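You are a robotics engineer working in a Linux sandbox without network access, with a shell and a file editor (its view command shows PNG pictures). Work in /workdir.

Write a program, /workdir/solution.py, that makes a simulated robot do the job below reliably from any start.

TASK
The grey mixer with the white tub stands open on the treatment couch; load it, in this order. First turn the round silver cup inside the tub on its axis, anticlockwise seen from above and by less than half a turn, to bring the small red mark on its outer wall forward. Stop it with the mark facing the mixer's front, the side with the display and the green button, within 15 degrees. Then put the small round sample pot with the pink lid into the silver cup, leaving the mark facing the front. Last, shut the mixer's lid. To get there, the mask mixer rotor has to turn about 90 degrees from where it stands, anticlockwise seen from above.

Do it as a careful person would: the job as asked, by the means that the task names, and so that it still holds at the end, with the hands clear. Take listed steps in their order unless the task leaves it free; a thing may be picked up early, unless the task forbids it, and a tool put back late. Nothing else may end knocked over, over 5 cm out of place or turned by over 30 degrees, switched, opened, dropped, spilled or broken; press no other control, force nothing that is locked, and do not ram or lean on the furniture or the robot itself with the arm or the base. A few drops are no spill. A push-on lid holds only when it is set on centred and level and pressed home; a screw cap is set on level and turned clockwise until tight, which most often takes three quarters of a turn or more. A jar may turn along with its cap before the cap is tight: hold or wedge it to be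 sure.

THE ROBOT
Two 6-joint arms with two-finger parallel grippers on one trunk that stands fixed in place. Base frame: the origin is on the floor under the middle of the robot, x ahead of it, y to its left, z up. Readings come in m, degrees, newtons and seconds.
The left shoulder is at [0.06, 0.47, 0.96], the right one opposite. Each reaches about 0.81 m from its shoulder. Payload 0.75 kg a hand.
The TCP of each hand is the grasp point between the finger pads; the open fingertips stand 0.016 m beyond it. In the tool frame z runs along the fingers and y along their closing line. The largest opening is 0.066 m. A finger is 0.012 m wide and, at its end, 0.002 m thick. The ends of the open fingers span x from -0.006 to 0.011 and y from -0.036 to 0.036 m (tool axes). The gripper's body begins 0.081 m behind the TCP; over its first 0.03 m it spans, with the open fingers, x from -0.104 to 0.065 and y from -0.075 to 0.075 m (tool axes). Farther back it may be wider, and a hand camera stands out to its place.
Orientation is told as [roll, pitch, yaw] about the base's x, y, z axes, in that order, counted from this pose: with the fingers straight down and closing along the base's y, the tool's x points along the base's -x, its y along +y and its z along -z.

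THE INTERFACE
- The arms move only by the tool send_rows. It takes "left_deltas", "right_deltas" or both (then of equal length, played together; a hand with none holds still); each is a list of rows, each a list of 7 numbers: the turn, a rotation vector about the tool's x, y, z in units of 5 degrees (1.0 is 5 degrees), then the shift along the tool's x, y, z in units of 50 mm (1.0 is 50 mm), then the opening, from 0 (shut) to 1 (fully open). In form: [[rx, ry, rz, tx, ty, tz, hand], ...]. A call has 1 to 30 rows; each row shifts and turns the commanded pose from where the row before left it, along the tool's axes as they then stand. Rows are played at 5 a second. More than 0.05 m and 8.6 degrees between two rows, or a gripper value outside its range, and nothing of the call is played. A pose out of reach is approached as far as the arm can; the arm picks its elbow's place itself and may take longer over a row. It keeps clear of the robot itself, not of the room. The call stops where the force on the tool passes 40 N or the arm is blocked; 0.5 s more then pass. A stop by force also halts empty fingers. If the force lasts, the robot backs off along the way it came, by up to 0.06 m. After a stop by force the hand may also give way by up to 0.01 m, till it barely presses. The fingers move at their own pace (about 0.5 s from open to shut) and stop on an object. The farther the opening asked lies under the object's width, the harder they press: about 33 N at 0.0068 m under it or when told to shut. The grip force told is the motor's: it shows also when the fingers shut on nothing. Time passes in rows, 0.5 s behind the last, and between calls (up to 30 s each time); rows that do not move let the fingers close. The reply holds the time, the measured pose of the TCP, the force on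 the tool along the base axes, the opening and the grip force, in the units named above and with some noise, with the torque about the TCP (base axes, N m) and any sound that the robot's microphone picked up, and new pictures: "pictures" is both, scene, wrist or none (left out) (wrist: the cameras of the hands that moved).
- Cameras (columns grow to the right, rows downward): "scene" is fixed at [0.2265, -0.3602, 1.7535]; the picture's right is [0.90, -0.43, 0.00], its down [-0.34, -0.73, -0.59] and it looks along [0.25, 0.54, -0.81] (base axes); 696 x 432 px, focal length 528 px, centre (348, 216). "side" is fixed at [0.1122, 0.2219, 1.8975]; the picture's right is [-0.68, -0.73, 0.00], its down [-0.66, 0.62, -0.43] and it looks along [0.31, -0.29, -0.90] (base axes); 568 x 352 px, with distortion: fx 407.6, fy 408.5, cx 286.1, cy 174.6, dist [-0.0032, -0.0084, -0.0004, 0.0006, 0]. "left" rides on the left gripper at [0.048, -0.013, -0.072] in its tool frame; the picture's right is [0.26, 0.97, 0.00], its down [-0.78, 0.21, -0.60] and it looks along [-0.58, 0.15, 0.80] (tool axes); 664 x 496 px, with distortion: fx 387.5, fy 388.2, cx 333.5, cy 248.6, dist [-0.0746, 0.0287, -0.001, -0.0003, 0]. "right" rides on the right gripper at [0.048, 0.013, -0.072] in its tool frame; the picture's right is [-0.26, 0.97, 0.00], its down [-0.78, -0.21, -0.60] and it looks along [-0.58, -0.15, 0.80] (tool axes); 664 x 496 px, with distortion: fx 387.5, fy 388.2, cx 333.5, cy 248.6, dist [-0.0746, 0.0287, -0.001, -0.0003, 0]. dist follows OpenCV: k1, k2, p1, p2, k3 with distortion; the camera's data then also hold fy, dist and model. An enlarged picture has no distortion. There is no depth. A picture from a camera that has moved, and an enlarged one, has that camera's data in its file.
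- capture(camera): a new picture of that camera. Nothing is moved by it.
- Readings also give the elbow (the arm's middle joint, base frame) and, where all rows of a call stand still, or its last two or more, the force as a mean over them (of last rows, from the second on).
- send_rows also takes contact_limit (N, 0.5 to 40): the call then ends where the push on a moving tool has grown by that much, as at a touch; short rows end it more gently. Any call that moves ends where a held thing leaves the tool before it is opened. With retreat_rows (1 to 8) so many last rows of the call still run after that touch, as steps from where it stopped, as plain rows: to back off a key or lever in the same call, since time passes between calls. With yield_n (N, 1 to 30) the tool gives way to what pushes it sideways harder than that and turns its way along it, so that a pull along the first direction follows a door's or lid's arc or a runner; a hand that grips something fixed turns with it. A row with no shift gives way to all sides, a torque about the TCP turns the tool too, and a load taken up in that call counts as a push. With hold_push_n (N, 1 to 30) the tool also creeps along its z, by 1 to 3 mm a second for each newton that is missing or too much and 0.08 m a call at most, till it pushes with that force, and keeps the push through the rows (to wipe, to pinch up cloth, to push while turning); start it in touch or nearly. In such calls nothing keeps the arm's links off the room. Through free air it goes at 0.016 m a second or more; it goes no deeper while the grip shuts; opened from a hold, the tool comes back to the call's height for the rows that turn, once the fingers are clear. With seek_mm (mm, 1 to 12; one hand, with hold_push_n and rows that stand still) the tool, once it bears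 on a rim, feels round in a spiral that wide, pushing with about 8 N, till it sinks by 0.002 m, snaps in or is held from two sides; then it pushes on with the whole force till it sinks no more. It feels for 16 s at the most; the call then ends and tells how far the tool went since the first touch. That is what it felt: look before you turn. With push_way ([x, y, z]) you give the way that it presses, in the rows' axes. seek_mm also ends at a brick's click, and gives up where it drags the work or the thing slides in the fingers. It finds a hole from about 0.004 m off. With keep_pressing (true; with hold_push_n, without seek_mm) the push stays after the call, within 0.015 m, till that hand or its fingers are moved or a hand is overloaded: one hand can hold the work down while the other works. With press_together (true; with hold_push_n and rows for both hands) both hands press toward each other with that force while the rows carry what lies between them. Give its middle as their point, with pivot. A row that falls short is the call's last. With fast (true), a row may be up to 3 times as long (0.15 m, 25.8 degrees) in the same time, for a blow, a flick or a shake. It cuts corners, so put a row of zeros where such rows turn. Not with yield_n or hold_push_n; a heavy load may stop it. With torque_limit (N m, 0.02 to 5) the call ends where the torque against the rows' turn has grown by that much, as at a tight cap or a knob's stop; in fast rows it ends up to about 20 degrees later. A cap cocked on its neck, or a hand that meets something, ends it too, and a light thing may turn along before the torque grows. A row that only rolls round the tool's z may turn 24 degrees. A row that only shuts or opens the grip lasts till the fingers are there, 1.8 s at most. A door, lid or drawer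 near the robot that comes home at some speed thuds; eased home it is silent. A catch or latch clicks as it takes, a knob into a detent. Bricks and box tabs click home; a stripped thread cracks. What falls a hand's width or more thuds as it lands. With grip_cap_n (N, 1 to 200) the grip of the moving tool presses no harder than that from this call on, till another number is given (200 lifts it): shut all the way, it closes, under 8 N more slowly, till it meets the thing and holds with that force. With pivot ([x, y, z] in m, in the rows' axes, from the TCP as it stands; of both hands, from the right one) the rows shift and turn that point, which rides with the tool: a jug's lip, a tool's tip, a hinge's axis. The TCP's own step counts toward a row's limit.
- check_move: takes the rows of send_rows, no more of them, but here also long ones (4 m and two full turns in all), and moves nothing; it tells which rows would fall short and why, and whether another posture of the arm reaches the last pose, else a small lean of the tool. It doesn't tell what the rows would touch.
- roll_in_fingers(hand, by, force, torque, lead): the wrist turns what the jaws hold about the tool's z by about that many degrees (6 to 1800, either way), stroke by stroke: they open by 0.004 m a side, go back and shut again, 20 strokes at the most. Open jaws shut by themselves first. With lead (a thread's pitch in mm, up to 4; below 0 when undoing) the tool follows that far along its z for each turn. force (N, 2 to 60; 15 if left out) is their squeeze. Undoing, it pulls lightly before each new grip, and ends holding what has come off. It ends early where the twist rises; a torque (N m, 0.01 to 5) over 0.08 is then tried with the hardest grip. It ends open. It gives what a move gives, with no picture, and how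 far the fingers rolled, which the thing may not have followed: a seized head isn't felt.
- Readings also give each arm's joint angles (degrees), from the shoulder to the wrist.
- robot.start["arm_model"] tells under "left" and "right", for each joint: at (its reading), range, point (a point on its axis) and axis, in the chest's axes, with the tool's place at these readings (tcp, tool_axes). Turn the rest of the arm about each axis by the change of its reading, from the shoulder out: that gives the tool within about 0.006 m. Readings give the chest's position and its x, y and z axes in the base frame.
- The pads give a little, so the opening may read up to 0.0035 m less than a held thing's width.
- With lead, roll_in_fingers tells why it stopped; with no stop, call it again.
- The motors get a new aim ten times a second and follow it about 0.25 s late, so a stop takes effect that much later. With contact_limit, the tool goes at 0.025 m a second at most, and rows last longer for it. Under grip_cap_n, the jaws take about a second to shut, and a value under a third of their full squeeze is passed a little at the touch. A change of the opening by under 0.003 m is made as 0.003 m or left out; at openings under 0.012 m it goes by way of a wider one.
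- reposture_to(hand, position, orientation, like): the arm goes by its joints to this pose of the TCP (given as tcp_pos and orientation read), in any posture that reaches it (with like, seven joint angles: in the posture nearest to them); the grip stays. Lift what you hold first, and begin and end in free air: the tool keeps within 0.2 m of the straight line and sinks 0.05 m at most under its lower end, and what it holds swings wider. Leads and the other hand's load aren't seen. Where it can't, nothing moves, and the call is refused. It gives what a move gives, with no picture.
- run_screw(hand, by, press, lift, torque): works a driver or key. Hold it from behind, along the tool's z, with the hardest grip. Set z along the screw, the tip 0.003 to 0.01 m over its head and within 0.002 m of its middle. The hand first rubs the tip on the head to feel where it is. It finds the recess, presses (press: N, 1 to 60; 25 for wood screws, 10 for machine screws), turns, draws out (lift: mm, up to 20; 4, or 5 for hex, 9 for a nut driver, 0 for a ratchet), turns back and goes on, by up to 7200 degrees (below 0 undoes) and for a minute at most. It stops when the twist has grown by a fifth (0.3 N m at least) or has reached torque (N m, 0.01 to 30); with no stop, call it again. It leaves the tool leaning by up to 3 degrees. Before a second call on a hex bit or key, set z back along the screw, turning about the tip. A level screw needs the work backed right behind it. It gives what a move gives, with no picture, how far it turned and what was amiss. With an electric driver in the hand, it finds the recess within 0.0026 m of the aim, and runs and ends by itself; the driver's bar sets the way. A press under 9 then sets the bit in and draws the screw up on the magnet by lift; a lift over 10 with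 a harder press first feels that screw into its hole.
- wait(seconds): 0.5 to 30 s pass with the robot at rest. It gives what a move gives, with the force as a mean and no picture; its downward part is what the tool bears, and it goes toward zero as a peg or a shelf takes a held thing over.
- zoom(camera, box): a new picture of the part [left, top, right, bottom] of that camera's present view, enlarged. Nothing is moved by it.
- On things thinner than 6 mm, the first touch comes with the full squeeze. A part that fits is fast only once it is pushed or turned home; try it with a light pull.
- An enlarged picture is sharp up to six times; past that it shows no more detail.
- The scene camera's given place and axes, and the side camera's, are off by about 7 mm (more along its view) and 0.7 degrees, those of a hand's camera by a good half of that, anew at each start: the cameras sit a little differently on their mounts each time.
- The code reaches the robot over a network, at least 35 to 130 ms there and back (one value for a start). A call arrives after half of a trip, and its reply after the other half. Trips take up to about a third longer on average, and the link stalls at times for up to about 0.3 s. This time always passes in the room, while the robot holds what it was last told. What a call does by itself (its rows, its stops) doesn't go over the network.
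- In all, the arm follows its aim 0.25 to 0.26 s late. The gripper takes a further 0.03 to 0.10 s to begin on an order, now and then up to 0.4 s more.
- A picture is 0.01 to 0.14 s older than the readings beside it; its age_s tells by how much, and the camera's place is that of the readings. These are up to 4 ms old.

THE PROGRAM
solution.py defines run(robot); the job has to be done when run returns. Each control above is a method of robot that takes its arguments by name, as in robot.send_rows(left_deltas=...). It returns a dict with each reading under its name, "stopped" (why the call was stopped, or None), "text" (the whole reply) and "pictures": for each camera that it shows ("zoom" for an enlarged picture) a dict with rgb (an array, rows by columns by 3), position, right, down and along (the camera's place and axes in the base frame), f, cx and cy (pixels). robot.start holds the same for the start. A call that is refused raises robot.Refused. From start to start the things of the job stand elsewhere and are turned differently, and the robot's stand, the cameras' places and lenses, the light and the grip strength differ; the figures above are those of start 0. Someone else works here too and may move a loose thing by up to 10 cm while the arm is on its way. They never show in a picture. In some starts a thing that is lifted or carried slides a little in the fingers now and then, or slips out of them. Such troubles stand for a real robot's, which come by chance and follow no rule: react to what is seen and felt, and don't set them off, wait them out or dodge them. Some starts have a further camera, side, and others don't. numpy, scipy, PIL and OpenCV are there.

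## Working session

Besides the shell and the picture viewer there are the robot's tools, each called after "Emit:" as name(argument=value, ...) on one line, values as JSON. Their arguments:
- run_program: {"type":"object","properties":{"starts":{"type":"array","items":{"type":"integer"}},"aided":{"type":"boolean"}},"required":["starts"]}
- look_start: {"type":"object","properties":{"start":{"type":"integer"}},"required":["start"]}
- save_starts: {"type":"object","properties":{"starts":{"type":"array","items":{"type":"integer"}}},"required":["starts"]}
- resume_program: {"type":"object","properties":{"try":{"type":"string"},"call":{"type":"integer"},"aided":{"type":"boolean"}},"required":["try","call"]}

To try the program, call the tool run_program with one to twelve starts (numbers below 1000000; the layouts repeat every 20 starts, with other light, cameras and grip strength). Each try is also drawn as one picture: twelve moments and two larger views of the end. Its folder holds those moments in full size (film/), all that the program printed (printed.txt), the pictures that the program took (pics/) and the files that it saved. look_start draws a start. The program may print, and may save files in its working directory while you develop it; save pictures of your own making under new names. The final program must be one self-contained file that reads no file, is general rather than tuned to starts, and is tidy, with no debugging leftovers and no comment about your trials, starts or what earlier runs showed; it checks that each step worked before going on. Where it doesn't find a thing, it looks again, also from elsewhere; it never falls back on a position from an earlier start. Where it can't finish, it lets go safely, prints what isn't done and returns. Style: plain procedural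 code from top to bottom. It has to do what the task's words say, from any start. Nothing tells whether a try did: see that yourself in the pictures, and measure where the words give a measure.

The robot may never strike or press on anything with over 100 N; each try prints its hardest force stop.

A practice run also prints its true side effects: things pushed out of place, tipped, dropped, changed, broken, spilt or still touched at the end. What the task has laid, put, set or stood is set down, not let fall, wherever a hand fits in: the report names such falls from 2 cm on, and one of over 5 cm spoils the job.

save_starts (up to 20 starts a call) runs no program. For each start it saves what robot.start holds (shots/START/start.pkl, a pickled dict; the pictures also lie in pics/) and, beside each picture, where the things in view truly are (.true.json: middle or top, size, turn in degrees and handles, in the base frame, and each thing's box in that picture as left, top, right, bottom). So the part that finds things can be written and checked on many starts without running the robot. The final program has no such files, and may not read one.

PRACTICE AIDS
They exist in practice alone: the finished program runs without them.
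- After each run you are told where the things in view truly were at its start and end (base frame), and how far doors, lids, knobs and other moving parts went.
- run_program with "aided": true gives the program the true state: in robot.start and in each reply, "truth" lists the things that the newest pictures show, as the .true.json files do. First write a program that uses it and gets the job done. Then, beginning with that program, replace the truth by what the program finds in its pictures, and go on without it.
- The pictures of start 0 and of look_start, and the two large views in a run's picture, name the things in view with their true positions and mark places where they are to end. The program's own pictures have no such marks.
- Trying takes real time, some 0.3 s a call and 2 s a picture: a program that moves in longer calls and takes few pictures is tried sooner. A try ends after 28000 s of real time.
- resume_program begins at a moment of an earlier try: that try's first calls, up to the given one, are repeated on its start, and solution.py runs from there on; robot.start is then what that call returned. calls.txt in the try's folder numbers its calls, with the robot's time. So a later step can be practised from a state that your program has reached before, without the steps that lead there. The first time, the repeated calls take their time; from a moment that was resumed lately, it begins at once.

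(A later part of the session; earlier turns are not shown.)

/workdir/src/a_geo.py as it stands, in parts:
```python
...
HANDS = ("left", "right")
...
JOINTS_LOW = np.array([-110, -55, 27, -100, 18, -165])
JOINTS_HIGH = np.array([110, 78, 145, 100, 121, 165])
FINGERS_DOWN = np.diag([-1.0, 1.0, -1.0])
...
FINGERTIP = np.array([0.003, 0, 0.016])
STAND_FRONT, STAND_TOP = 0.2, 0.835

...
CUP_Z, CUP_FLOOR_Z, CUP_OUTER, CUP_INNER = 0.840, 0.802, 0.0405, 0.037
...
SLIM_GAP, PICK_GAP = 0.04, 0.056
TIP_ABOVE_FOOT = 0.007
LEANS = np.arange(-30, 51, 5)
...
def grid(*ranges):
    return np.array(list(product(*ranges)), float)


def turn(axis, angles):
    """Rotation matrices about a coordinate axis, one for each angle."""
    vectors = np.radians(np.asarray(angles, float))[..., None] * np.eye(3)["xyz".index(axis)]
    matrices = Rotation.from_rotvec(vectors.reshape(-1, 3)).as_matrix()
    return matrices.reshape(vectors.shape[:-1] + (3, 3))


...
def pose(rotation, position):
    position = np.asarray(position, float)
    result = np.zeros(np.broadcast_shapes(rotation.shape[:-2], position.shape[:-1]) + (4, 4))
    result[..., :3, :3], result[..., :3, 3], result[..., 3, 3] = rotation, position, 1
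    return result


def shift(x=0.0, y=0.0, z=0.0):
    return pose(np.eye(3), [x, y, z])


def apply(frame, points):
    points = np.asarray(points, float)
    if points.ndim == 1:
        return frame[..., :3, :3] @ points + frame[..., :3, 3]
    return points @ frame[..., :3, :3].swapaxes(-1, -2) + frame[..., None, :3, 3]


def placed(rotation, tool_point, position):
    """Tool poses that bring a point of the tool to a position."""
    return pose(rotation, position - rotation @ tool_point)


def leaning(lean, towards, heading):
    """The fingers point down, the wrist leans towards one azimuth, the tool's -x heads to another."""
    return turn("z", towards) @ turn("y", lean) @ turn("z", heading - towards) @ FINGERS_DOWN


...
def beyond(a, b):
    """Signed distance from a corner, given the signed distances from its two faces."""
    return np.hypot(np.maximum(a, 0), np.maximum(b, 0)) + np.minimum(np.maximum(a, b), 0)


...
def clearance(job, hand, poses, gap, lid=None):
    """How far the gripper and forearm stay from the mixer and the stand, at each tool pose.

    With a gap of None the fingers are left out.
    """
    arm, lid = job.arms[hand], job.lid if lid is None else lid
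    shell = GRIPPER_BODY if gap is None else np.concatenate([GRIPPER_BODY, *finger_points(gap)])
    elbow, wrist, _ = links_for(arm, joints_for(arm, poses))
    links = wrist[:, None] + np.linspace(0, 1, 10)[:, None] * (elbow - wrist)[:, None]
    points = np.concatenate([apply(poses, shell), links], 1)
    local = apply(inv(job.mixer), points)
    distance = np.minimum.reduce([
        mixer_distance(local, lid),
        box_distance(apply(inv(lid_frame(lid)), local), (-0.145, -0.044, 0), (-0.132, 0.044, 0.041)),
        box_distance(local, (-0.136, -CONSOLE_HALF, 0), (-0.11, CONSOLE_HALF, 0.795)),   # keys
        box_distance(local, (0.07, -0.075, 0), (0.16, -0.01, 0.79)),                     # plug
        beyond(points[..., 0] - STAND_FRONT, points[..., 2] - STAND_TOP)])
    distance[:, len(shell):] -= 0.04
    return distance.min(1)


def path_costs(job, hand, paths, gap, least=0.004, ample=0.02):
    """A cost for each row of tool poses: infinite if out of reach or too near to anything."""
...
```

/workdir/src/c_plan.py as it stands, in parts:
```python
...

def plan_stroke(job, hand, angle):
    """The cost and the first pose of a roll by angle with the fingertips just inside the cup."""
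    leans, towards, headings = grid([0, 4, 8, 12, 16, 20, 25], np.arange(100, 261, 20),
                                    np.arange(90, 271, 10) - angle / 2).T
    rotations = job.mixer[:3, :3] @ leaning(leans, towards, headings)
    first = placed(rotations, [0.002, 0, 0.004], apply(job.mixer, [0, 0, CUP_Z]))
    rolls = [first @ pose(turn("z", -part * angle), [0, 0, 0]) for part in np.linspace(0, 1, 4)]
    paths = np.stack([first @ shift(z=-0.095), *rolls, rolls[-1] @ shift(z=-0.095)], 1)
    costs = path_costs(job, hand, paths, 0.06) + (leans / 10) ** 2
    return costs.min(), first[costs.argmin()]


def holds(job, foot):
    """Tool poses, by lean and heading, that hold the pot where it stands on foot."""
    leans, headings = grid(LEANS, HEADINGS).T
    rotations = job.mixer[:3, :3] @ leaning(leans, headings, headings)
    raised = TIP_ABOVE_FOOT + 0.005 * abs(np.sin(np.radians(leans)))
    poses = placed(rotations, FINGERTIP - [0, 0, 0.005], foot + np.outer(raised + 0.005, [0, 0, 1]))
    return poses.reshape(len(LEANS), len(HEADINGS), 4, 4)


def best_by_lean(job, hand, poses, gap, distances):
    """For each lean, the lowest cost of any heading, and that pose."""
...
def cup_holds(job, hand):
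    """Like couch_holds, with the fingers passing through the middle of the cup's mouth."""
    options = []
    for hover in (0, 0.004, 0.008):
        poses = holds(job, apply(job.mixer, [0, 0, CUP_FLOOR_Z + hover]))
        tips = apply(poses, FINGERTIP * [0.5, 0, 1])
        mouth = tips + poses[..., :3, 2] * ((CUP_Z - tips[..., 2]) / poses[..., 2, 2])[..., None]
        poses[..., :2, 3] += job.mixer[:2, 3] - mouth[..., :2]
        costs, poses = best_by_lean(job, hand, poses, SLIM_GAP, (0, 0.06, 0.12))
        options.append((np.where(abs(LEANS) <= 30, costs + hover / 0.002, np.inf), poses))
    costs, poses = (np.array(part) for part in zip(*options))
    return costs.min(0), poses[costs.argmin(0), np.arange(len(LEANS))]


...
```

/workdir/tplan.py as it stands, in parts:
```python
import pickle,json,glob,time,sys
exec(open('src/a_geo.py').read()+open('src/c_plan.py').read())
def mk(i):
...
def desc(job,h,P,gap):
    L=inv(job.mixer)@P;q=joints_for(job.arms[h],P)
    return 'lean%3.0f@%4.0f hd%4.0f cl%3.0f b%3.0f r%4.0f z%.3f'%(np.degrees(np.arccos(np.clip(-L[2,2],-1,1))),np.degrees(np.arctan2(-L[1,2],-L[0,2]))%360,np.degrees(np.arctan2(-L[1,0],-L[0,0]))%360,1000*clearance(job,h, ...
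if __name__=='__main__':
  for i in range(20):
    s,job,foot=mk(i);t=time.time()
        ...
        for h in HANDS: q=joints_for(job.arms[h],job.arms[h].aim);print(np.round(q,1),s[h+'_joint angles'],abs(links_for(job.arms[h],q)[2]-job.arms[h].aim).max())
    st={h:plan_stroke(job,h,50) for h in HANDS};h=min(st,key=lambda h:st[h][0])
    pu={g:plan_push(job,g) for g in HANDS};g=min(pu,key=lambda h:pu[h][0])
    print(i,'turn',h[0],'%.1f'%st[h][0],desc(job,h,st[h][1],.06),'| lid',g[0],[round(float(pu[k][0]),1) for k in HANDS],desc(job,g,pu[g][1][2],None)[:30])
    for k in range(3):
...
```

View /workdir/v/a.png

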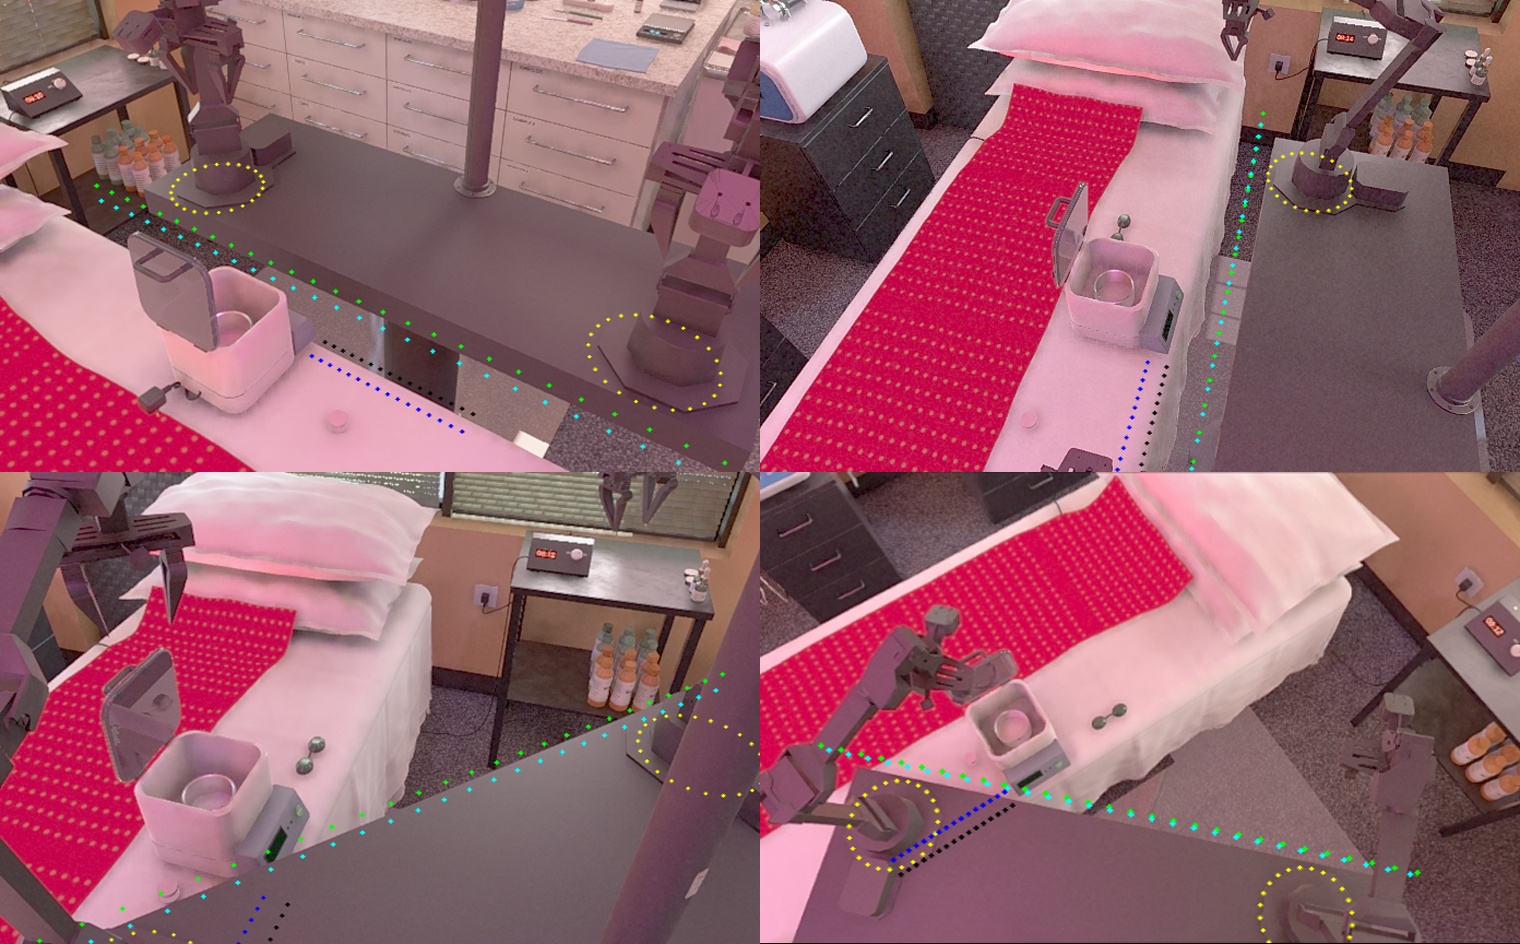

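```bash
cd /workdir; python3 - <<'E'
import re
a=open('src/a_geo.py').read()
a=a.replace("STAND_FRONT, STAND_TOP = 0.2, 0.835","STAND_FRONT, STAND_TOP = 0.172, 0.835")
a=a.replace("[110, 78, 145, 100, 121, 165]","[110, 78, 158, 100, 121, 165]")
a=a.replace("""        beyond(points[..., 0] - STAND_FRONT, points[..., 2] - STAND_TOP)])""","""        beyond(points[..., 0] - STAND_FRONT, points[..., 2] - STAND_TOP),
        beyond(norm(points[..., :2] - arm.shoulder[:2], axis=-1) - 0.07, points[..., 2] - 1.0)])""")
a=a.replace("TIP_ABOVE_FOOT = 0.007","TIP_ABOVE_FOOT = 0.006")
open('src/a_geo.py','w').write(a)
c=open('src/c_plan.py').read()
old=c[c.index("def plan_stroke"):c.index("def holds")]
new='''def plan_stroke(job, hand, angle):
    """The first pose of a roll with the fingertips just inside the cup, in 1 to 4 equal strokes."""
    leans, towards, headings = grid([0, 4, 8, 12, 16, 20, 24], np.arange(100, 261, 20),
                                    np.arange(80, 281, 10)).T
    plans = []
    for count in range(1, 5):
        stroke = angle / count
        if abs(stroke) > 60:
            continue
        rotations = job.mixer[:3, :3] @ leaning(leans, towards, headings - stroke / 2)
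        first = placed(rotations, [0.002, 0, 0.004], apply(job.mixer, [0, 0, CUP_Z]))
        rolls = [first @ pose(turn("z", -part * stroke), [0, 0, 0]) for part in (0, 0.33, 0.67, 1)]
        paths = np.stack([first @ shift(z=-0.09), *rolls, rolls[-1] @ shift(z=-0.09)], 1)
        costs = path_costs(job, hand, paths, 0.06) + (leans / 10) ** 2 + count
        plans.append(SimpleNamespace(cost=costs.min(), hand=hand, first=first[costs.argmin()],
                                     stroke=stroke, count=count))
        if costs.min() < count + 2:
            break
    return min(plans, key=lambda plan: plan.cost)


'''
c=c.replace(old,new)
c=c.replace("for hover in (0, 0.004, 0.008):","for hover in (0, 0.003, 0.006, 0.01):").replace("costs + hover / 0.002","costs + hover / 0.003")
open('src/c_plan.py','w').write(c)
t=open('tplan.py').read()
t=t.replace("st={h:plan_stroke(job,h,50) for h in HANDS};h=min(st,key=lambda h:st[h][0])","st={h:plan_stroke(job,h,95) for h in HANDS};h=min(st,key=lambda h:st[h].cost)").replace("'%.1f'%st[h][0],desc(job,h,st[h][1],.06)","'%.1f'%st[h].cost,st[h].count,desc(job,h,st[h].first,.06)").replace("for i in range(20):","for i in map(int,sys.argv[1:]):")
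open('tplan.py','w').write(t)
E
python3 tplan.py 1 5 9 11 12 13 14 16 17 18 19 10
```

```text
1 turn l 6.9 2 lean  8@ 120 hd 216 cl  5 b 36 r  48 z0.844 | lid l [0.8, inf] lean 45@  75 hd 294 cl 60 b 83
      l 9.5 lean 20@ 100 hd 100 cl  9 b 99 r 152 -> lean 15@ 120 hd 120 cl  9 b 48 r 140 z0.834 None 4.2s
5 turn r 5.5 2 lean 12@ 180 hd 156 cl 10 b 36 r-106 z0.844 | lid r [4.1, 2.6] lean 75@ 260 hd 350 cl 60 b 61
      l 17.9 lean 15@  90 hd  90 cl 20 b 60 r-119 -> lean 15@  40 hd  40 cl 26 b 73 r -71 z0.762 [-0.11  0.16] 3.0s
      r 12.2 lean 25@ 210 hd 210 cl 11 b 29 r-136 -> lean 20@ 200 hd 200 cl  5 b 52 r-147 z0.834 None 4.6s
9 turn l inf 2 lean  0@ 180 hd  56 cl -2 b  0 r-149 z0.844 | lid l [1.4, inf] lean 45@  75 hd 294 cl 60 b 54
      r 11.1 lean 25@ 140 hd 140 cl 17 b 29 r-114 -> lean 20@ 190 hd 190 cl  5 b 41 r 164 z0.834 None 4.7s
11 turn r 3.5 2 lean  4@ 200 hd 146 cl 11 b 60 r-100 z0.844 | lid r [3.5, 1.4] lean 55@ 270 hd   0 cl 58 b 61
      l 10.7 lean 25@ 110 hd 110 cl 14 b 80 r-148 -> lean 25@  30 hd  30 cl 24 b 67 r -62 z0.762 [-0.11  0.16] 5.7s
      r 3.8 lean  5@ 260 hd 260 cl 25 b 37 r 162 -> lean  5@ 200 hd 200 cl 10 b 62 r-154 z0.830 None 6.8s
12 turn r 5.5 2 lean 12@ 180 hd 156 cl 10 b 36 r-106 z0.844 | lid r [4.1, 2.6] lean 75@ 260 hd 350 cl 60 b 61
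      l 17.3 lean  0@ 180 hd 170 cl105 b 45 r 163 -> lean  0@ 180 hd   0 cl 20 b 74 r -48 z0.762 [-0.11  0.16] 5.1s
      r 12.2 lean 25@ 210 hd 210 cl 11 b 29 r-136 -> lean 20@ 200 hd 200 cl  5 b 52 r-147 z0.834 None 7.7s
13 turn r 3.7 2 lean  4@ 200 hd 146 cl 11 b 45 r -97 z0.844 | lid r [2.1, 1.5] lean 65@ 270 hd   0 cl 60 b 61
      l 9.3 lean 20@  50 hd  50 cl159 b 52 r -62 -> lean 20@ 140 hd 140 cl  5 b 32 r 162 z0.834 None 5.9s
14 turn r 3.5 2 lean  4@ 200 hd 146 cl 11 b 59 r-108 z0.844 | lid r [inf, 1.6] lean 75@ 270 hd   0 cl 62 b 56
      l 8.6 lean  5@ 180 hd   0 cl124 b 58 r -42 -> lean  5@ 160 hd 340 cl 24 b 45 r -36 z0.763 [-0.09  0.16] 5.7s
      r 3.7 lean  5@ 250 hd 250 cl 22 b 41 r 164 -> lean  5@ 200 hd 200 cl 10 b 60 r-162 z0.830 None 6.8s
16 turn r 3.5 2 lean  4@ 200 hd 146 cl 11 b 60 r-100 z0.844 | lid r [3.5, 1.4] lean 55@ 270 hd   0 cl 58 b 61
      l 9.3 lean 10@  90 hd  90 cl 19 b 33 r-129 -> lean 10@  40 hd  40 cl 22 b 73 r -85 z0.762 [-0.11  0.16] 6.2s
      r 3.8 lean  5@ 260 hd 260 cl 25 b 37 r 162 -> lean  5@ 200 hd 200 cl 10 b 62 r-154 z0.830 None 7.5s
17 turn r 3.7 2 lean  4@ 200 hd 146 cl 11 b 45 r -97 z0.844 | lid r [2.1, 1.5] lean 65@ 270 hd   0 cl 60 b 61
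      l 9.3 lean 20@  20 hd  20 cl 31 b 57 r -49 -> lean 20@ 140 hd 140 cl  5 b 32 r 162 z0.834 None 5.8s
18 turn r 3.7 2 lean  4@ 200 hd 146 cl 11 b 45 r -97 z0.844 | lid r [2.1, 1.5] lean 65@ 270 hd   0 cl 60 b 61
      l 9.3 lean 20@  70 hd  70 cl 51 b 49 r -91 -> lean 20@ 140 hd 140 cl  5 b 32 r 162 z0.834 None 5.6s
19 turn r 3.5 2 lean  4@ 200 hd 146 cl 11 b 83 r-100 z0.844 | lid r [3.3, 0.8] lean 45@ 285 hd  15 cl 58 b 62
      r 3.6 lean  5@ 100 hd 100 cl 21 b 50 r -35 -> lean  5@ 200 hd 200 cl 10 b 84 r-153 z0.830 None 3.3s
10 turn l 3.5 2 lean  4@ 180 hd 166 cl 12 b109 r 109 z0.844 | lid l [0.9, inf] lean 45@  75 hd 323 cl 59 b116
      l 8.2 lean  0@ 180 hd 270 cl  4 b135 r  20 -> lean  5@ 200 hd 200 cl 10 b108 r  74 z0.830 None 4.9s
```

```bash
cd /workdir && ls -la . src runs && cat src/a_geo.py
```

```text
.:
total 100
drwxr-xr-x  8 agent agent 4096 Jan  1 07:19 .
drwxr-xr-x 22 root  root  4096 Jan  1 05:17 ..
-rw-r--r--  1 agent agent 7295 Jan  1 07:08 ba.py
-rw-r--r--  1 agent agent  975 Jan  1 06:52 base.py
-rw-r--r--  1 agent agent  557 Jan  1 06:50 crop.py
-rw-r--r--  1 agent agent 1705 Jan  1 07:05 dev.py
-rw-r--r--  1 agent agent 1770 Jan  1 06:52 e1.py
-rw-r--r--  1 agent agent 1614 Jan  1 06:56 e2.py
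-rw-r--r--  1 agent agent 1678 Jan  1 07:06 e3.py
-rw-r--r--  1 agent agent 2605 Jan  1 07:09 e4.py
-rw-r--r--  1 agent agent 3374 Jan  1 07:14 fing.py
-rw-r--r--  1 agent agent  824 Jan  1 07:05 fit0.py
-rw-r--r--  1 agent agent  885 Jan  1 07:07 mont.py
drwxr-xr-x  2 agent agent 4096 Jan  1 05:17 pics
drwxr-xr-x  7 agent agent 4096 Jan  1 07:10 runs
drwxr-xr-x 22 agent agent 4096 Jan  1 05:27 shots
-rw-r--r--  1 agent agent  434 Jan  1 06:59 show.py
-rw-r--r--  1 agent agent 3580 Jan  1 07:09 solution.py
drwxr-xr-x  2 agent agent 4096 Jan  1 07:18 src
-rw-r--r--  1 agent agent  923 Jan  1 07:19 stand.py
drwxr-xr-x  3 agent agent 4096 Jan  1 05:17 start0
-rw-r--r--  1 agent agent 1066 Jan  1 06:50 summ.py
-rw-r--r--  1 agent agent 2109 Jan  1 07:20 tplan.py
drwxr-xr-x  2 agent agent 4096 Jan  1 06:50 v

runs:
total 28
drwxr-xr-x 7 agent agent 4096 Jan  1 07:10 .
drwxr-xr-x 8 agent agent 4096 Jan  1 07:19 ..
drwxr-xr-x 4 agent agent 4096 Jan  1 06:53 002_start0
drwxr-xr-x 4 agent agent 4096 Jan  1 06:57 003_start10
drwxr-xr-x 4 agent agent 4096 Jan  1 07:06 004_start14
drwxr-xr-x 4 agent agent 4096 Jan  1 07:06 004_start2
drwxr-xr-x 4 agent agent 4096 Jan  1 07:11 005_start2

src:
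total 28
drwxr-xr-x 2 agent agent  4096 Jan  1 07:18 .
drwxr-xr-x 8 agent agent  4096 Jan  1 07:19 ..
-rw-r--r-- 1 agent agent 10092 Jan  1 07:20 a_geo.py
-rw-r--r-- 1 agent agent  6930 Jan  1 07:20 c_plan.py
"""Load the mask mixer: turn its cup, put the sample pot in, shut the lid.

Lengths are in metres, angles in degrees, and poses are 4 x 4 matrices. The mixer's frame has
its origin on the floor under the cup's axis, x towards the hinge, y to the left and z up.
"""
from itertools import product
from types import SimpleNamespace

import cv2
import numpy as np
from numpy.linalg import inv, norm
from scipy.spatial.transform import Rotation

HANDS = ("left", "right")

# The arms. Joints: swing, lift, elbow bend, forearm roll, wrist pitch, wrist roll.
UPPER_ARM, FOREARM, WRIST_TO_TCP = 0.3058, 0.2998, 0.1997
JOINTS_LOW = np.array([-110, -55, 27, -100, 18, -165])
JOINTS_HIGH = np.array([110, 78, 158, 100, 121, 165])
FINGERS_DOWN = np.diag([-1.0, 1.0, -1.0])
FLANGE_TO_TOOL = np.array([[0.0, 0, 1], [0, 1, 0], [-1, 0, 0]])
FULL_GAP = 0.066
FINGERTIP = np.array([0.003, 0, 0.016])
STAND_FRONT, STAND_TOP = 0.172, 0.835

# The mixer and the pot.
COUCH_Z = 0.74
TUB_Z, TUB_OUTER, TUB_INNER = 0.89, (0.080, 0.030), (0.0705, 0.022)
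CUP_Z, CUP_FLOOR_Z, CUP_OUTER, CUP_INNER = 0.840, 0.802, 0.0405, 0.037
MARK_Z, MARK_RADIUS = 0.825, 0.043
CONSOLE_Z, CONSOLE_HALF = 0.81, 0.074
HINGE = np.array([0.083, 0, 0.895])
LID_LENGTH, LID_UNDER, LID_OVER = 0.163, -0.003, 0.007
POT_RADIUS, POT_HEIGHT = 0.0155, 0.019

# How the job is done.
MARK_FRONT, ASKED_TURN, MARK_TOLERANCE = 180, 90, 5
SLIM_GAP, PICK_GAP = 0.04, 0.056
TIP_ABOVE_FOOT = 0.006
LEANS = np.arange(-30, 51, 5)
HEADINGS = np.arange(0, 360, 10)


class Setback(Exception):
    """A look, a plan or a move did not work out."""


# ---------------------------------------------------------------- geometry

def unit(v):
    return v / norm(v, axis=-1, keepdims=True)


def wrap(angle):
    return (angle + 180) % 360 - 180


def grid(*ranges):
    return np.array(list(product(*ranges)), float)


def turn(axis, angles):
    """Rotation matrices about a coordinate axis, one for each angle."""
    vectors = np.radians(np.asarray(angles, float))[..., None] * np.eye(3)["xyz".index(axis)]
    matrices = Rotation.from_rotvec(vectors.reshape(-1, 3)).as_matrix()
    return matrices.reshape(vectors.shape[:-1] + (3, 3))


def turn_vector(rotation):
    return Rotation.from_matrix(rotation).as_rotvec(degrees=True)


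def turn_matrix(vector):
    return Rotation.from_rotvec(vector, degrees=True).as_matrix()


def pose(rotation, position):
    position = np.asarray(position, float)
    result = np.zeros(np.broadcast_shapes(rotation.shape[:-2], position.shape[:-1]) + (4, 4))
    result[..., :3, :3], result[..., :3, 3], result[..., 3, 3] = rotation, position, 1
    return result


def shift(x=0.0, y=0.0, z=0.0):
    return pose(np.eye(3), [x, y, z])


def apply(frame, points):
    points = np.asarray(points, float)
    if points.ndim == 1:
        return frame[..., :3, :3] @ points + frame[..., :3, 3]
    return points @ frame[..., :3, :3].swapaxes(-1, -2) + frame[..., None, :3, 3]


def placed(rotation, tool_point, position):
    """Tool poses that bring a point of the tool to a position."""
    return pose(rotation, position - rotation @ tool_point)


def leaning(lean, towards, heading):
    """The fingers point down, the wrist leans towards one azimuth, the tool's -x heads to another."""
    return turn("z", towards) @ turn("y", lean) @ turn("z", heading - towards) @ FINGERS_DOWN


def line(start, end, step=0.03, turn_step=7.0):
    """Evenly spaced poses that follow start, up to and including end."""
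    move, vector = end[:3, 3] - start[:3, 3], turn_vector(start[:3, :3].T @ end[:3, :3])
    count = int(max(1, np.ceil(norm(move) / step), np.ceil(norm(vector) / turn_step)))
    parts = np.arange(1, count + 1)[:, None] / count
    return list(pose(start[:3, :3] @ turn_matrix(parts * vector), start[:3, 3] + parts * move))


def lid_frame(angle):
    """The lid's frame in the mixer's: at the hinge, the lid lying along -x with its handle up."""
    return pose(turn("y", angle), HINGE)


# ---------------------------------------------------------------- reach and clearance

def joints_for(arm, poses):
    x, y, z = np.moveaxis(apply(poses, [0, 0, -WRIST_TO_TCP]) - arm.shoulder, -1, 0)
    cosine = (x * x + y * y + z * z - UPPER_ARM ** 2 - FOREARM ** 2) / (2 * UPPER_ARM * FOREARM)
    bend = np.arccos(np.clip(cosine, -1, 1))
    lift = np.arctan2(np.hypot(x, y), z) - np.arctan2(FOREARM * np.sin(bend),
                                                      UPPER_ARM + FOREARM * np.cos(bend))
    swing = np.arctan2(y, x)
    forearm = turn("z", np.degrees(swing)) @ turn("y", np.degrees(lift + bend) - 90)
    wrist = forearm.swapaxes(-1, -2) @ poses[..., :3, :3] @ FLANGE_TO_TOOL.T
    return np.degrees(np.stack([swing, lift, bend,
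                                np.arctan2(wrist[..., 1, 0], -wrist[..., 2, 0]),
                                np.arccos(np.clip(wrist[..., 0, 0], -1, 1)),
                                np.arctan2(wrist[..., 0, 1], wrist[..., 0, 2])], -1))


def links_for(arm, joints):
    """The elbow's place, the wrist's place and the tool's pose."""
    swing, lift, bend, roll, pitch, twist = np.moveaxis(joints, -1, 0)
    elbow = arm.shoulder + UPPER_ARM * (turn("z", swing) @ turn("y", lift))[..., 2]
    forearm = turn("z", swing) @ turn("y", lift + bend - 90)
    wrist = elbow + FOREARM * forearm[..., 0]
    tool = forearm @ turn("x", roll) @ turn("y", pitch) @ turn("x", twist) @ FLANGE_TO_TOOL
    return elbow, wrist, pose(tool, wrist + WRIST_TO_TCP * tool[..., 2])


def within_limits(joints):
    return ((joints >= JOINTS_LOW) & (joints <= JOINTS_HIGH)).all(-1)


def finger_points(gap):
    """Points along the four long edges of each finger, in the tool frame."""
    z = np.linspace(0.016, -0.072, 15)
    knots = [-0.072, -0.056, -0.031, 0.016]
    x_edges = (np.interp(z, knots, [-0.020, -0.028, -0.018, -0.002]),
               np.interp(z, knots, [0.020, 0.028, 0.020, 0.009]))
    y_edges = (np.zeros(len(z)), np.interp(z, knots, [0.0255, 0.0255, 0.022, 0.003]))
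    return np.array([np.concatenate([np.c_[x, side * (gap / 2 + y), z]
                                     for x in x_edges for y in y_edges]) for side in (-1, 1)])


def box_edges(low, high):
    """Points along the edges of a box."""
    points = grid(*[np.linspace(a, b, int((b - a) / 0.012) + 2) for a, b in zip(low, high)])
    return points[(np.isclose(points, low) | np.isclose(points, high)).sum(1) >= 2]


GRIPPER_BODY = np.concatenate([
    box_edges((-0.020, -0.076, -0.100), (0.020, 0.076, -0.072)),    # finger rail
    box_edges((0.044, -0.026, -0.094), (0.066, 0.026, -0.071)),     # hand camera
    box_edges((-0.107, -0.023, -0.145), (-0.058, 0.023, -0.106)),   # housing opposite the camera
    box_edges((-0.036, -0.026, -0.170), (0.026, 0.026, -0.110))])   # motor


def beyond(a, b):
    """Signed distance from a corner, given the signed distances from its two faces."""
    return np.hypot(np.maximum(a, 0), np.maximum(b, 0)) + np.minimum(np.maximum(a, b), 0)


def square_distance(x, y, half, radius):
    return beyond(abs(x) - half + radius, abs(y) - half + radius) - radius


def box_distance(points, low, high):
    outside = np.maximum(np.array(low) - points, points - np.array(high))
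    return beyond(beyond(outside[..., 0], outside[..., 1]), outside[..., 2])


def mixer_distance(points, lid):
    """Distance of points in the mixer's frame from its tub, console and lid."""
    x, y, z = np.moveaxis(points, -1, 0)
    outer = square_distance(x, y, *TUB_OUTER)
    x_lid, y_lid, z_lid = np.moveaxis(apply(inv(lid_frame(lid)), points), -1, 0)
    return np.minimum.reduce([
        beyond(np.maximum(outer, -square_distance(x, y, *TUB_INNER)), z - TUB_Z),
        beyond(outer, z - 0.785),
        box_distance(points, (-0.114, -CONSOLE_HALF, 0), (-0.07, CONSOLE_HALF, CONSOLE_Z)),
        beyond(square_distance(x_lid + LID_LENGTH - 0.079, y_lid, 0.079, 0.03),
               np.maximum(LID_UNDER - z_lid, z_lid - LID_OVER))])


def clearance(job, hand, poses, gap, lid=None):
    """How far the gripper and forearm stay from the mixer and the stand, at each tool pose.

    With a gap of None the fingers are left out.
    """
    arm, lid = job.arms[hand], job.lid if lid is None else lid
    shell = GRIPPER_BODY if gap is None else np.concatenate([GRIPPER_BODY, *finger_points(gap)])
    elbow, wrist, _ = links_for(arm, joints_for(arm, poses))
    links = wrist[:, None] + np.linspace(0, 1, 10)[:, None] * (elbow - wrist)[:, None]
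    points = np.concatenate([apply(poses, shell), links], 1)
    local = apply(inv(job.mixer), points)
    distance = np.minimum.reduce([
        mixer_distance(local, lid),
        box_distance(apply(inv(lid_frame(lid)), local), (-0.145, -0.044, 0), (-0.132, 0.044, 0.041)),
        box_distance(local, (-0.136, -CONSOLE_HALF, 0), (-0.11, CONSOLE_HALF, 0.795)),   # keys
        box_distance(local, (0.07, -0.075, 0), (0.16, -0.01, 0.79)),                     # plug
        beyond(points[..., 0] - STAND_FRONT, points[..., 2] - STAND_TOP),
        beyond(norm(points[..., :2] - arm.shoulder[:2], axis=-1) - 0.07, points[..., 2] - 1.0)])
    distance[:, len(shell):] -= 0.04
    return distance.min(1)


def path_costs(job, hand, paths, gap, least=0.004, ample=0.02):
    """A cost for each row of tool poses: infinite if out of reach or too near to anything."""
    joints = joints_for(job.arms[hand], paths)
    usable = within_limits(joints).all(1) & (abs(np.diff(joints, axis=1)) < 90).all((1, 2))
    costs = np.full(len(paths), np.inf)
    if usable.any():
        room = clearance(job, hand, paths[usable].reshape(-1, 4, 4), gap)
        room = room.reshape(-1, paths.shape[1]).min(1)
        stretch = np.maximum(0, 42 - joints[usable][..., 2].min(1)) / 15
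        tightness = np.maximum(0, ample - room) / (ample - least)
        costs[usable] = np.where(room >= least, 4 * tightness ** 2 + stretch ** 2, np.inf)
    return costs


def with_approach(poses, distances):
    """Each pose, and the same pose drawn back along the fingers."""
    return np.stack([poses @ shift(z=-distance) for distance in distances], -3)
```

```bash
cd /workdir && cat src/c_plan.py && cat tplan.py
```

```text
# ---------------------------------------------------------------- planning

def plan_view(job, hand, eye, target):
    """A tool pose whose camera looks at target from as near to eye as the arm can get."""
    arm = job.arms[hand]
    eye, target = apply(job.mixer, eye), apply(job.mixer, target)
    pulls, headings = grid(np.arange(0, 0.31, 0.03), np.arange(0, 360, 15)).T
    eyes = eye + pulls[:, None] * unit((arm.shoulder - eye) * [1, 1, 0])
    along = unit(target - eyes)
    right = unit(np.cross(turn("z", headings)[..., 0], along))
    cameras = pose(np.stack([right, np.cross(along, right), along], -1) @ turn("x", -8), eyes)
    poses = cameras @ inv(arm.mount)
    way = abs(joints_for(arm, poses) - joints_for(arm, arm.aim)).sum(1)
    costs = path_costs(job, hand, poses[:, None], FULL_GAP, 0.03, 0.05) + 100 * pulls + way / 200
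    if not np.isfinite(costs.min()):
        raise Setback("no place to look from")
    return poses[costs.argmin()]


def plan_stroke(job, hand, angle):
    """The first pose of a roll with the fingertips just inside the cup, in 1 to 4 equal strokes."""
    leans, towards, headings = grid([0, 4, 8, 12, 16, 20, 24], np.arange(100, 261, 20),
                                    np.arange(80, 281, 10)).T
    plans = []
    for count in range(1, 5):
        stroke = angle / count
        if abs(stroke) > 60:
            continue
        rotations = job.mixer[:3, :3] @ leaning(leans, towards, headings - stroke / 2)
        first = placed(rotations, [0.002, 0, 0.004], apply(job.mixer, [0, 0, CUP_Z]))
        rolls = [first @ pose(turn("z", -part * stroke), [0, 0, 0]) for part in (0, 0.33, 0.67, 1)]
        paths = np.stack([first @ shift(z=-0.09), *rolls, rolls[-1] @ shift(z=-0.09)], 1)
        costs = path_costs(job, hand, paths, 0.06) + (leans / 10) ** 2 + count
        plans.append(SimpleNamespace(cost=costs.min(), hand=hand, first=first[costs.argmin()],
                                     stroke=stroke, count=count))
        if costs.min() < count + 2:
            break
    return min(plans, key=lambda plan: plan.cost)


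def holds(job, foot):
    """Tool poses, by lean and heading, that hold the pot where it stands on foot."""
    leans, headings = grid(LEANS, HEADINGS).T
    rotations = job.mixer[:3, :3] @ leaning(leans, headings, headings)
    raised = TIP_ABOVE_FOOT + 0.005 * abs(np.sin(np.radians(leans)))
    poses = placed(rotations, FINGERTIP - [0, 0, 0.005], foot + np.outer(raised + 0.005, [0, 0, 1]))
    return poses.reshape(len(LEANS), len(HEADINGS), 4, 4)


def best_by_lean(job, hand, poses, gap, distances):
    """For each lean, the lowest cost of any heading, and that pose."""
    paths = with_approach(poses.reshape(-1, 4, 4), distances)
    costs = path_costs(job, hand, paths, gap).reshape(poses.shape[:2]) + (LEANS[:, None] / 20) ** 2
    return costs.min(1), poses[np.arange(len(LEANS)), costs.argmin(1)]


def couch_holds(job, hand, foot):
    return best_by_lean(job, hand, holds(job, foot), PICK_GAP, (0, 0.045, 0.09))


def cup_holds(job, hand):
    """Like couch_holds, with the fingers passing through the middle of the cup's mouth."""
    options = []
    for hover in (0, 0.003, 0.006, 0.01):
        poses = holds(job, apply(job.mixer, [0, 0, CUP_FLOOR_Z + hover]))
        tips = apply(poses, FINGERTIP * [0.5, 0, 1])
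        mouth = tips + poses[..., :3, 2] * ((CUP_Z - tips[..., 2]) / poses[..., 2, 2])[..., None]
        poses[..., :2, 3] += job.mixer[:2, 3] - mouth[..., :2]
        costs, poses = best_by_lean(job, hand, poses, SLIM_GAP, (0, 0.06, 0.12))
        options.append((np.where(abs(LEANS) <= 30, costs + hover / 0.003, np.inf), poses))
    costs, poses = (np.array(part) for part in zip(*options))
    return costs.min(0), poses[costs.argmin(0), np.arange(len(LEANS))]


def pair_up(hand, take, put):
    """The best way to take the pot and put it down again with nearly the same lean."""
    tilt = abs(LEANS[:, None] - LEANS)
    costs = np.where(tilt <= 10, take[0][:, None] + put[0] + (tilt / 6) ** 2, np.inf)
    i, j = np.unravel_index(costs.argmin(), costs.shape)
    return SimpleNamespace(cost=costs[i, j], hand=hand, take=take[1][i], put=put[1][j], spot=None)


def plan_carry(job, foot):
    """Carry the pot straight into the cup, or to a spot by the mixer from where that is easy."""
    takes = {hand: couch_holds(job, hand, foot) for hand in HANDS}
    into_cup = {hand: cup_holds(job, hand) for hand in HANDS}
    plans = [pair_up(hand, takes[hand], into_cup[hand]) for hand in HANDS]
    side = np.sign(apply(inv(job.mixer), foot)[1])
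    if min(plan.cost for plan in plans) > 6:
        for x, y in grid([-0.11, -0.09, -0.06], [0.125, 0.14, 0.16, 0.19]):
            spot = apply(job.mixer, [x, side * y, COUCH_Z])
            if norm(spot - foot) < 0.03:
                continue
            there = {hand: couch_holds(job, hand, spot) for hand in HANDS}
            onward = min(pair_up(hand, there[hand], into_cup[hand]).cost for hand in HANDS)
            for hand in HANDS:
                plan = pair_up(hand, takes[hand], there[hand])
                plan.cost, plan.spot = 4 + onward + plan.cost / 2 - 10 * x, spot
                plans.append(plan)
    best = min(plans, key=lambda plan: plan.cost)
    if not np.isfinite(best.cost):
        raise Setback("no way to carry the pot from where it lies")
    return best


def plan_push(job, hand):
    """The cost and the tool poses that bring the shut fingers behind the lid and push it home."""
    side = 1 if hand == "left" else -1
    angles = np.r_[job.lid, job.lid, np.linspace(job.lid, 0, 9)]
    part = np.r_[0, 0, np.linspace(0, 1, 9)]
    on_lid = np.c_[np.full(11, -0.122), np.full(11, side * 0.056), LID_OVER + 0.008 * (1 - part)]
    on_lid[:2] += [[0, side * 0.07, 0.025], [0, 0, 0.025]]
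    tips = apply(job.mixer, apply(lid_frame(angles), on_lid[:, None])[:, 0])
    first, last, behind, heading = grid([45, 55, 65, 75], [20, 30, 45], [-10, 0, 15, 30],
                                        np.arange(0, 360, 30)).T[..., None]
    towards = side * (90 - behind * (1 - part))
    rotations = leaning(first + (last - first) * part, towards, towards + heading)
    paths = placed(job.mixer[:3, :3] @ rotations, FINGERTIP, tips)
    joints = joints_for(job.arms[hand], paths)
    usable = within_limits(joints).all(1) & (abs(np.diff(joints, axis=1)) < 30).all((1, 2))
    if not usable.any():
        return np.inf, None
    room = np.min([clearance(job, hand, paths[usable, k], None, angle)
                   for k, angle in enumerate(angles)], 0)
    costs = ((np.maximum(0, 0.035 - room) / 0.01) ** 2
             + (np.maximum(0, 50 - joints[usable][..., 2].min(1)) / 15) ** 2
             + (last[usable, 0] / 30) ** 2 + ((behind[usable, 0] - 15) / 20) ** 2
             + abs(joints[usable][..., [3, 5]]).max(1).sum(1) / 200)
    costs[room < 0.012] = np.inf
    return costs.min(), paths[usable][costs.argmin()]

import pickle,json,glob,time,sys
exec(open('src/a_geo.py').read()+open('src/c_plan.py').read())
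def mk(i):
    s=pickle.load(open(f'shots/{i}/start.pkl','rb'));T={}
    for f in glob.glob(f'shots/{i}/pics/*.true.json'):
        for t in json.load(open(f))['things']: T[t['name']]=t
    c=T['mask mixer rotor']['pivot']
    job=SimpleNamespace(mixer=pose(turn('z',T['mask mixer rotor cup']['yaw']-90),[c[0],c[1],0]),lid=85,arms={})
    for h in HANDS:
        aim=pose(Rotation.from_euler('xyz',s[h+'_orientation'],degrees=True).as_matrix()@FINGERS_DOWN,s[h+'_tcp_pos']);p=s['pictures'][h]
        job.arms[h]=SimpleNamespace(shoulder=np.array([.06,.47 if h=='left' else -.47,.96]),aim=aim,mount=inv(aim)@pose(np.c_[p['right'],p['down'],p['along']],p['position']))
    foot=np.array(T['sample pot of cream']['centre']);foot[2]=COUCH_Z
    return s,job,foot
def desc(job,h,P,gap):
    L=inv(job.mixer)@P;q=joints_for(job.arms[h],P)
    return 'lean%3.0f@%4.0f hd%4.0f cl%3.0f b%3.0f r%4.0f z%.3f'%(np.degrees(np.arccos(np.clip(-L[2,2],-1,1))),np.degrees(np.arctan2(-L[1,2],-L[0,2]))%360,np.degrees(np.arctan2(-L[1,0],-L[0,0]))%360,1000*clearance(job,h,P[None],gap)[0],q[2],q[5],P[2,3])
if __name__=='__main__':
  for i in map(int,sys.argv[1:]):
    s,job,foot=mk(i);t=time.time()
    if i==0:
        for h in HANDS: q=joints_for(job.arms[h],job.arms[h].aim);print(np.round(q,1),s[h+'_joint angles'],abs(links_for(job.arms[h],q)[2]-job.arms[h].aim).max())
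    st={h:plan_stroke(job,h,95) for h in HANDS};h=min(st,key=lambda h:st[h].cost)
    pu={g:plan_push(job,g) for g in HANDS};g=min(pu,key=lambda h:pu[h][0])
    print(i,'turn',h[0],'%.1f'%st[h].cost,st[h].count,desc(job,h,st[h].first,.06),'| lid',g[0],[round(float(pu[k][0]),1) for k in HANDS],desc(job,g,pu[g][1][2],None)[:30])
    for k in range(3):
        p=plan_carry(job,foot)
        print('     ',p.hand[0],'%.1f'%p.cost,desc(job,p.hand,p.take,PICK_GAP)[:-7],'->',desc(job,p.hand,p.put,SLIM_GAP),None if p.spot is None else np.round(apply(inv(job.mixer),p.spot)[:2],3),'%.1fs'%(time.time()-t))
        if p.spot is None: break
        foot=p.spot
```

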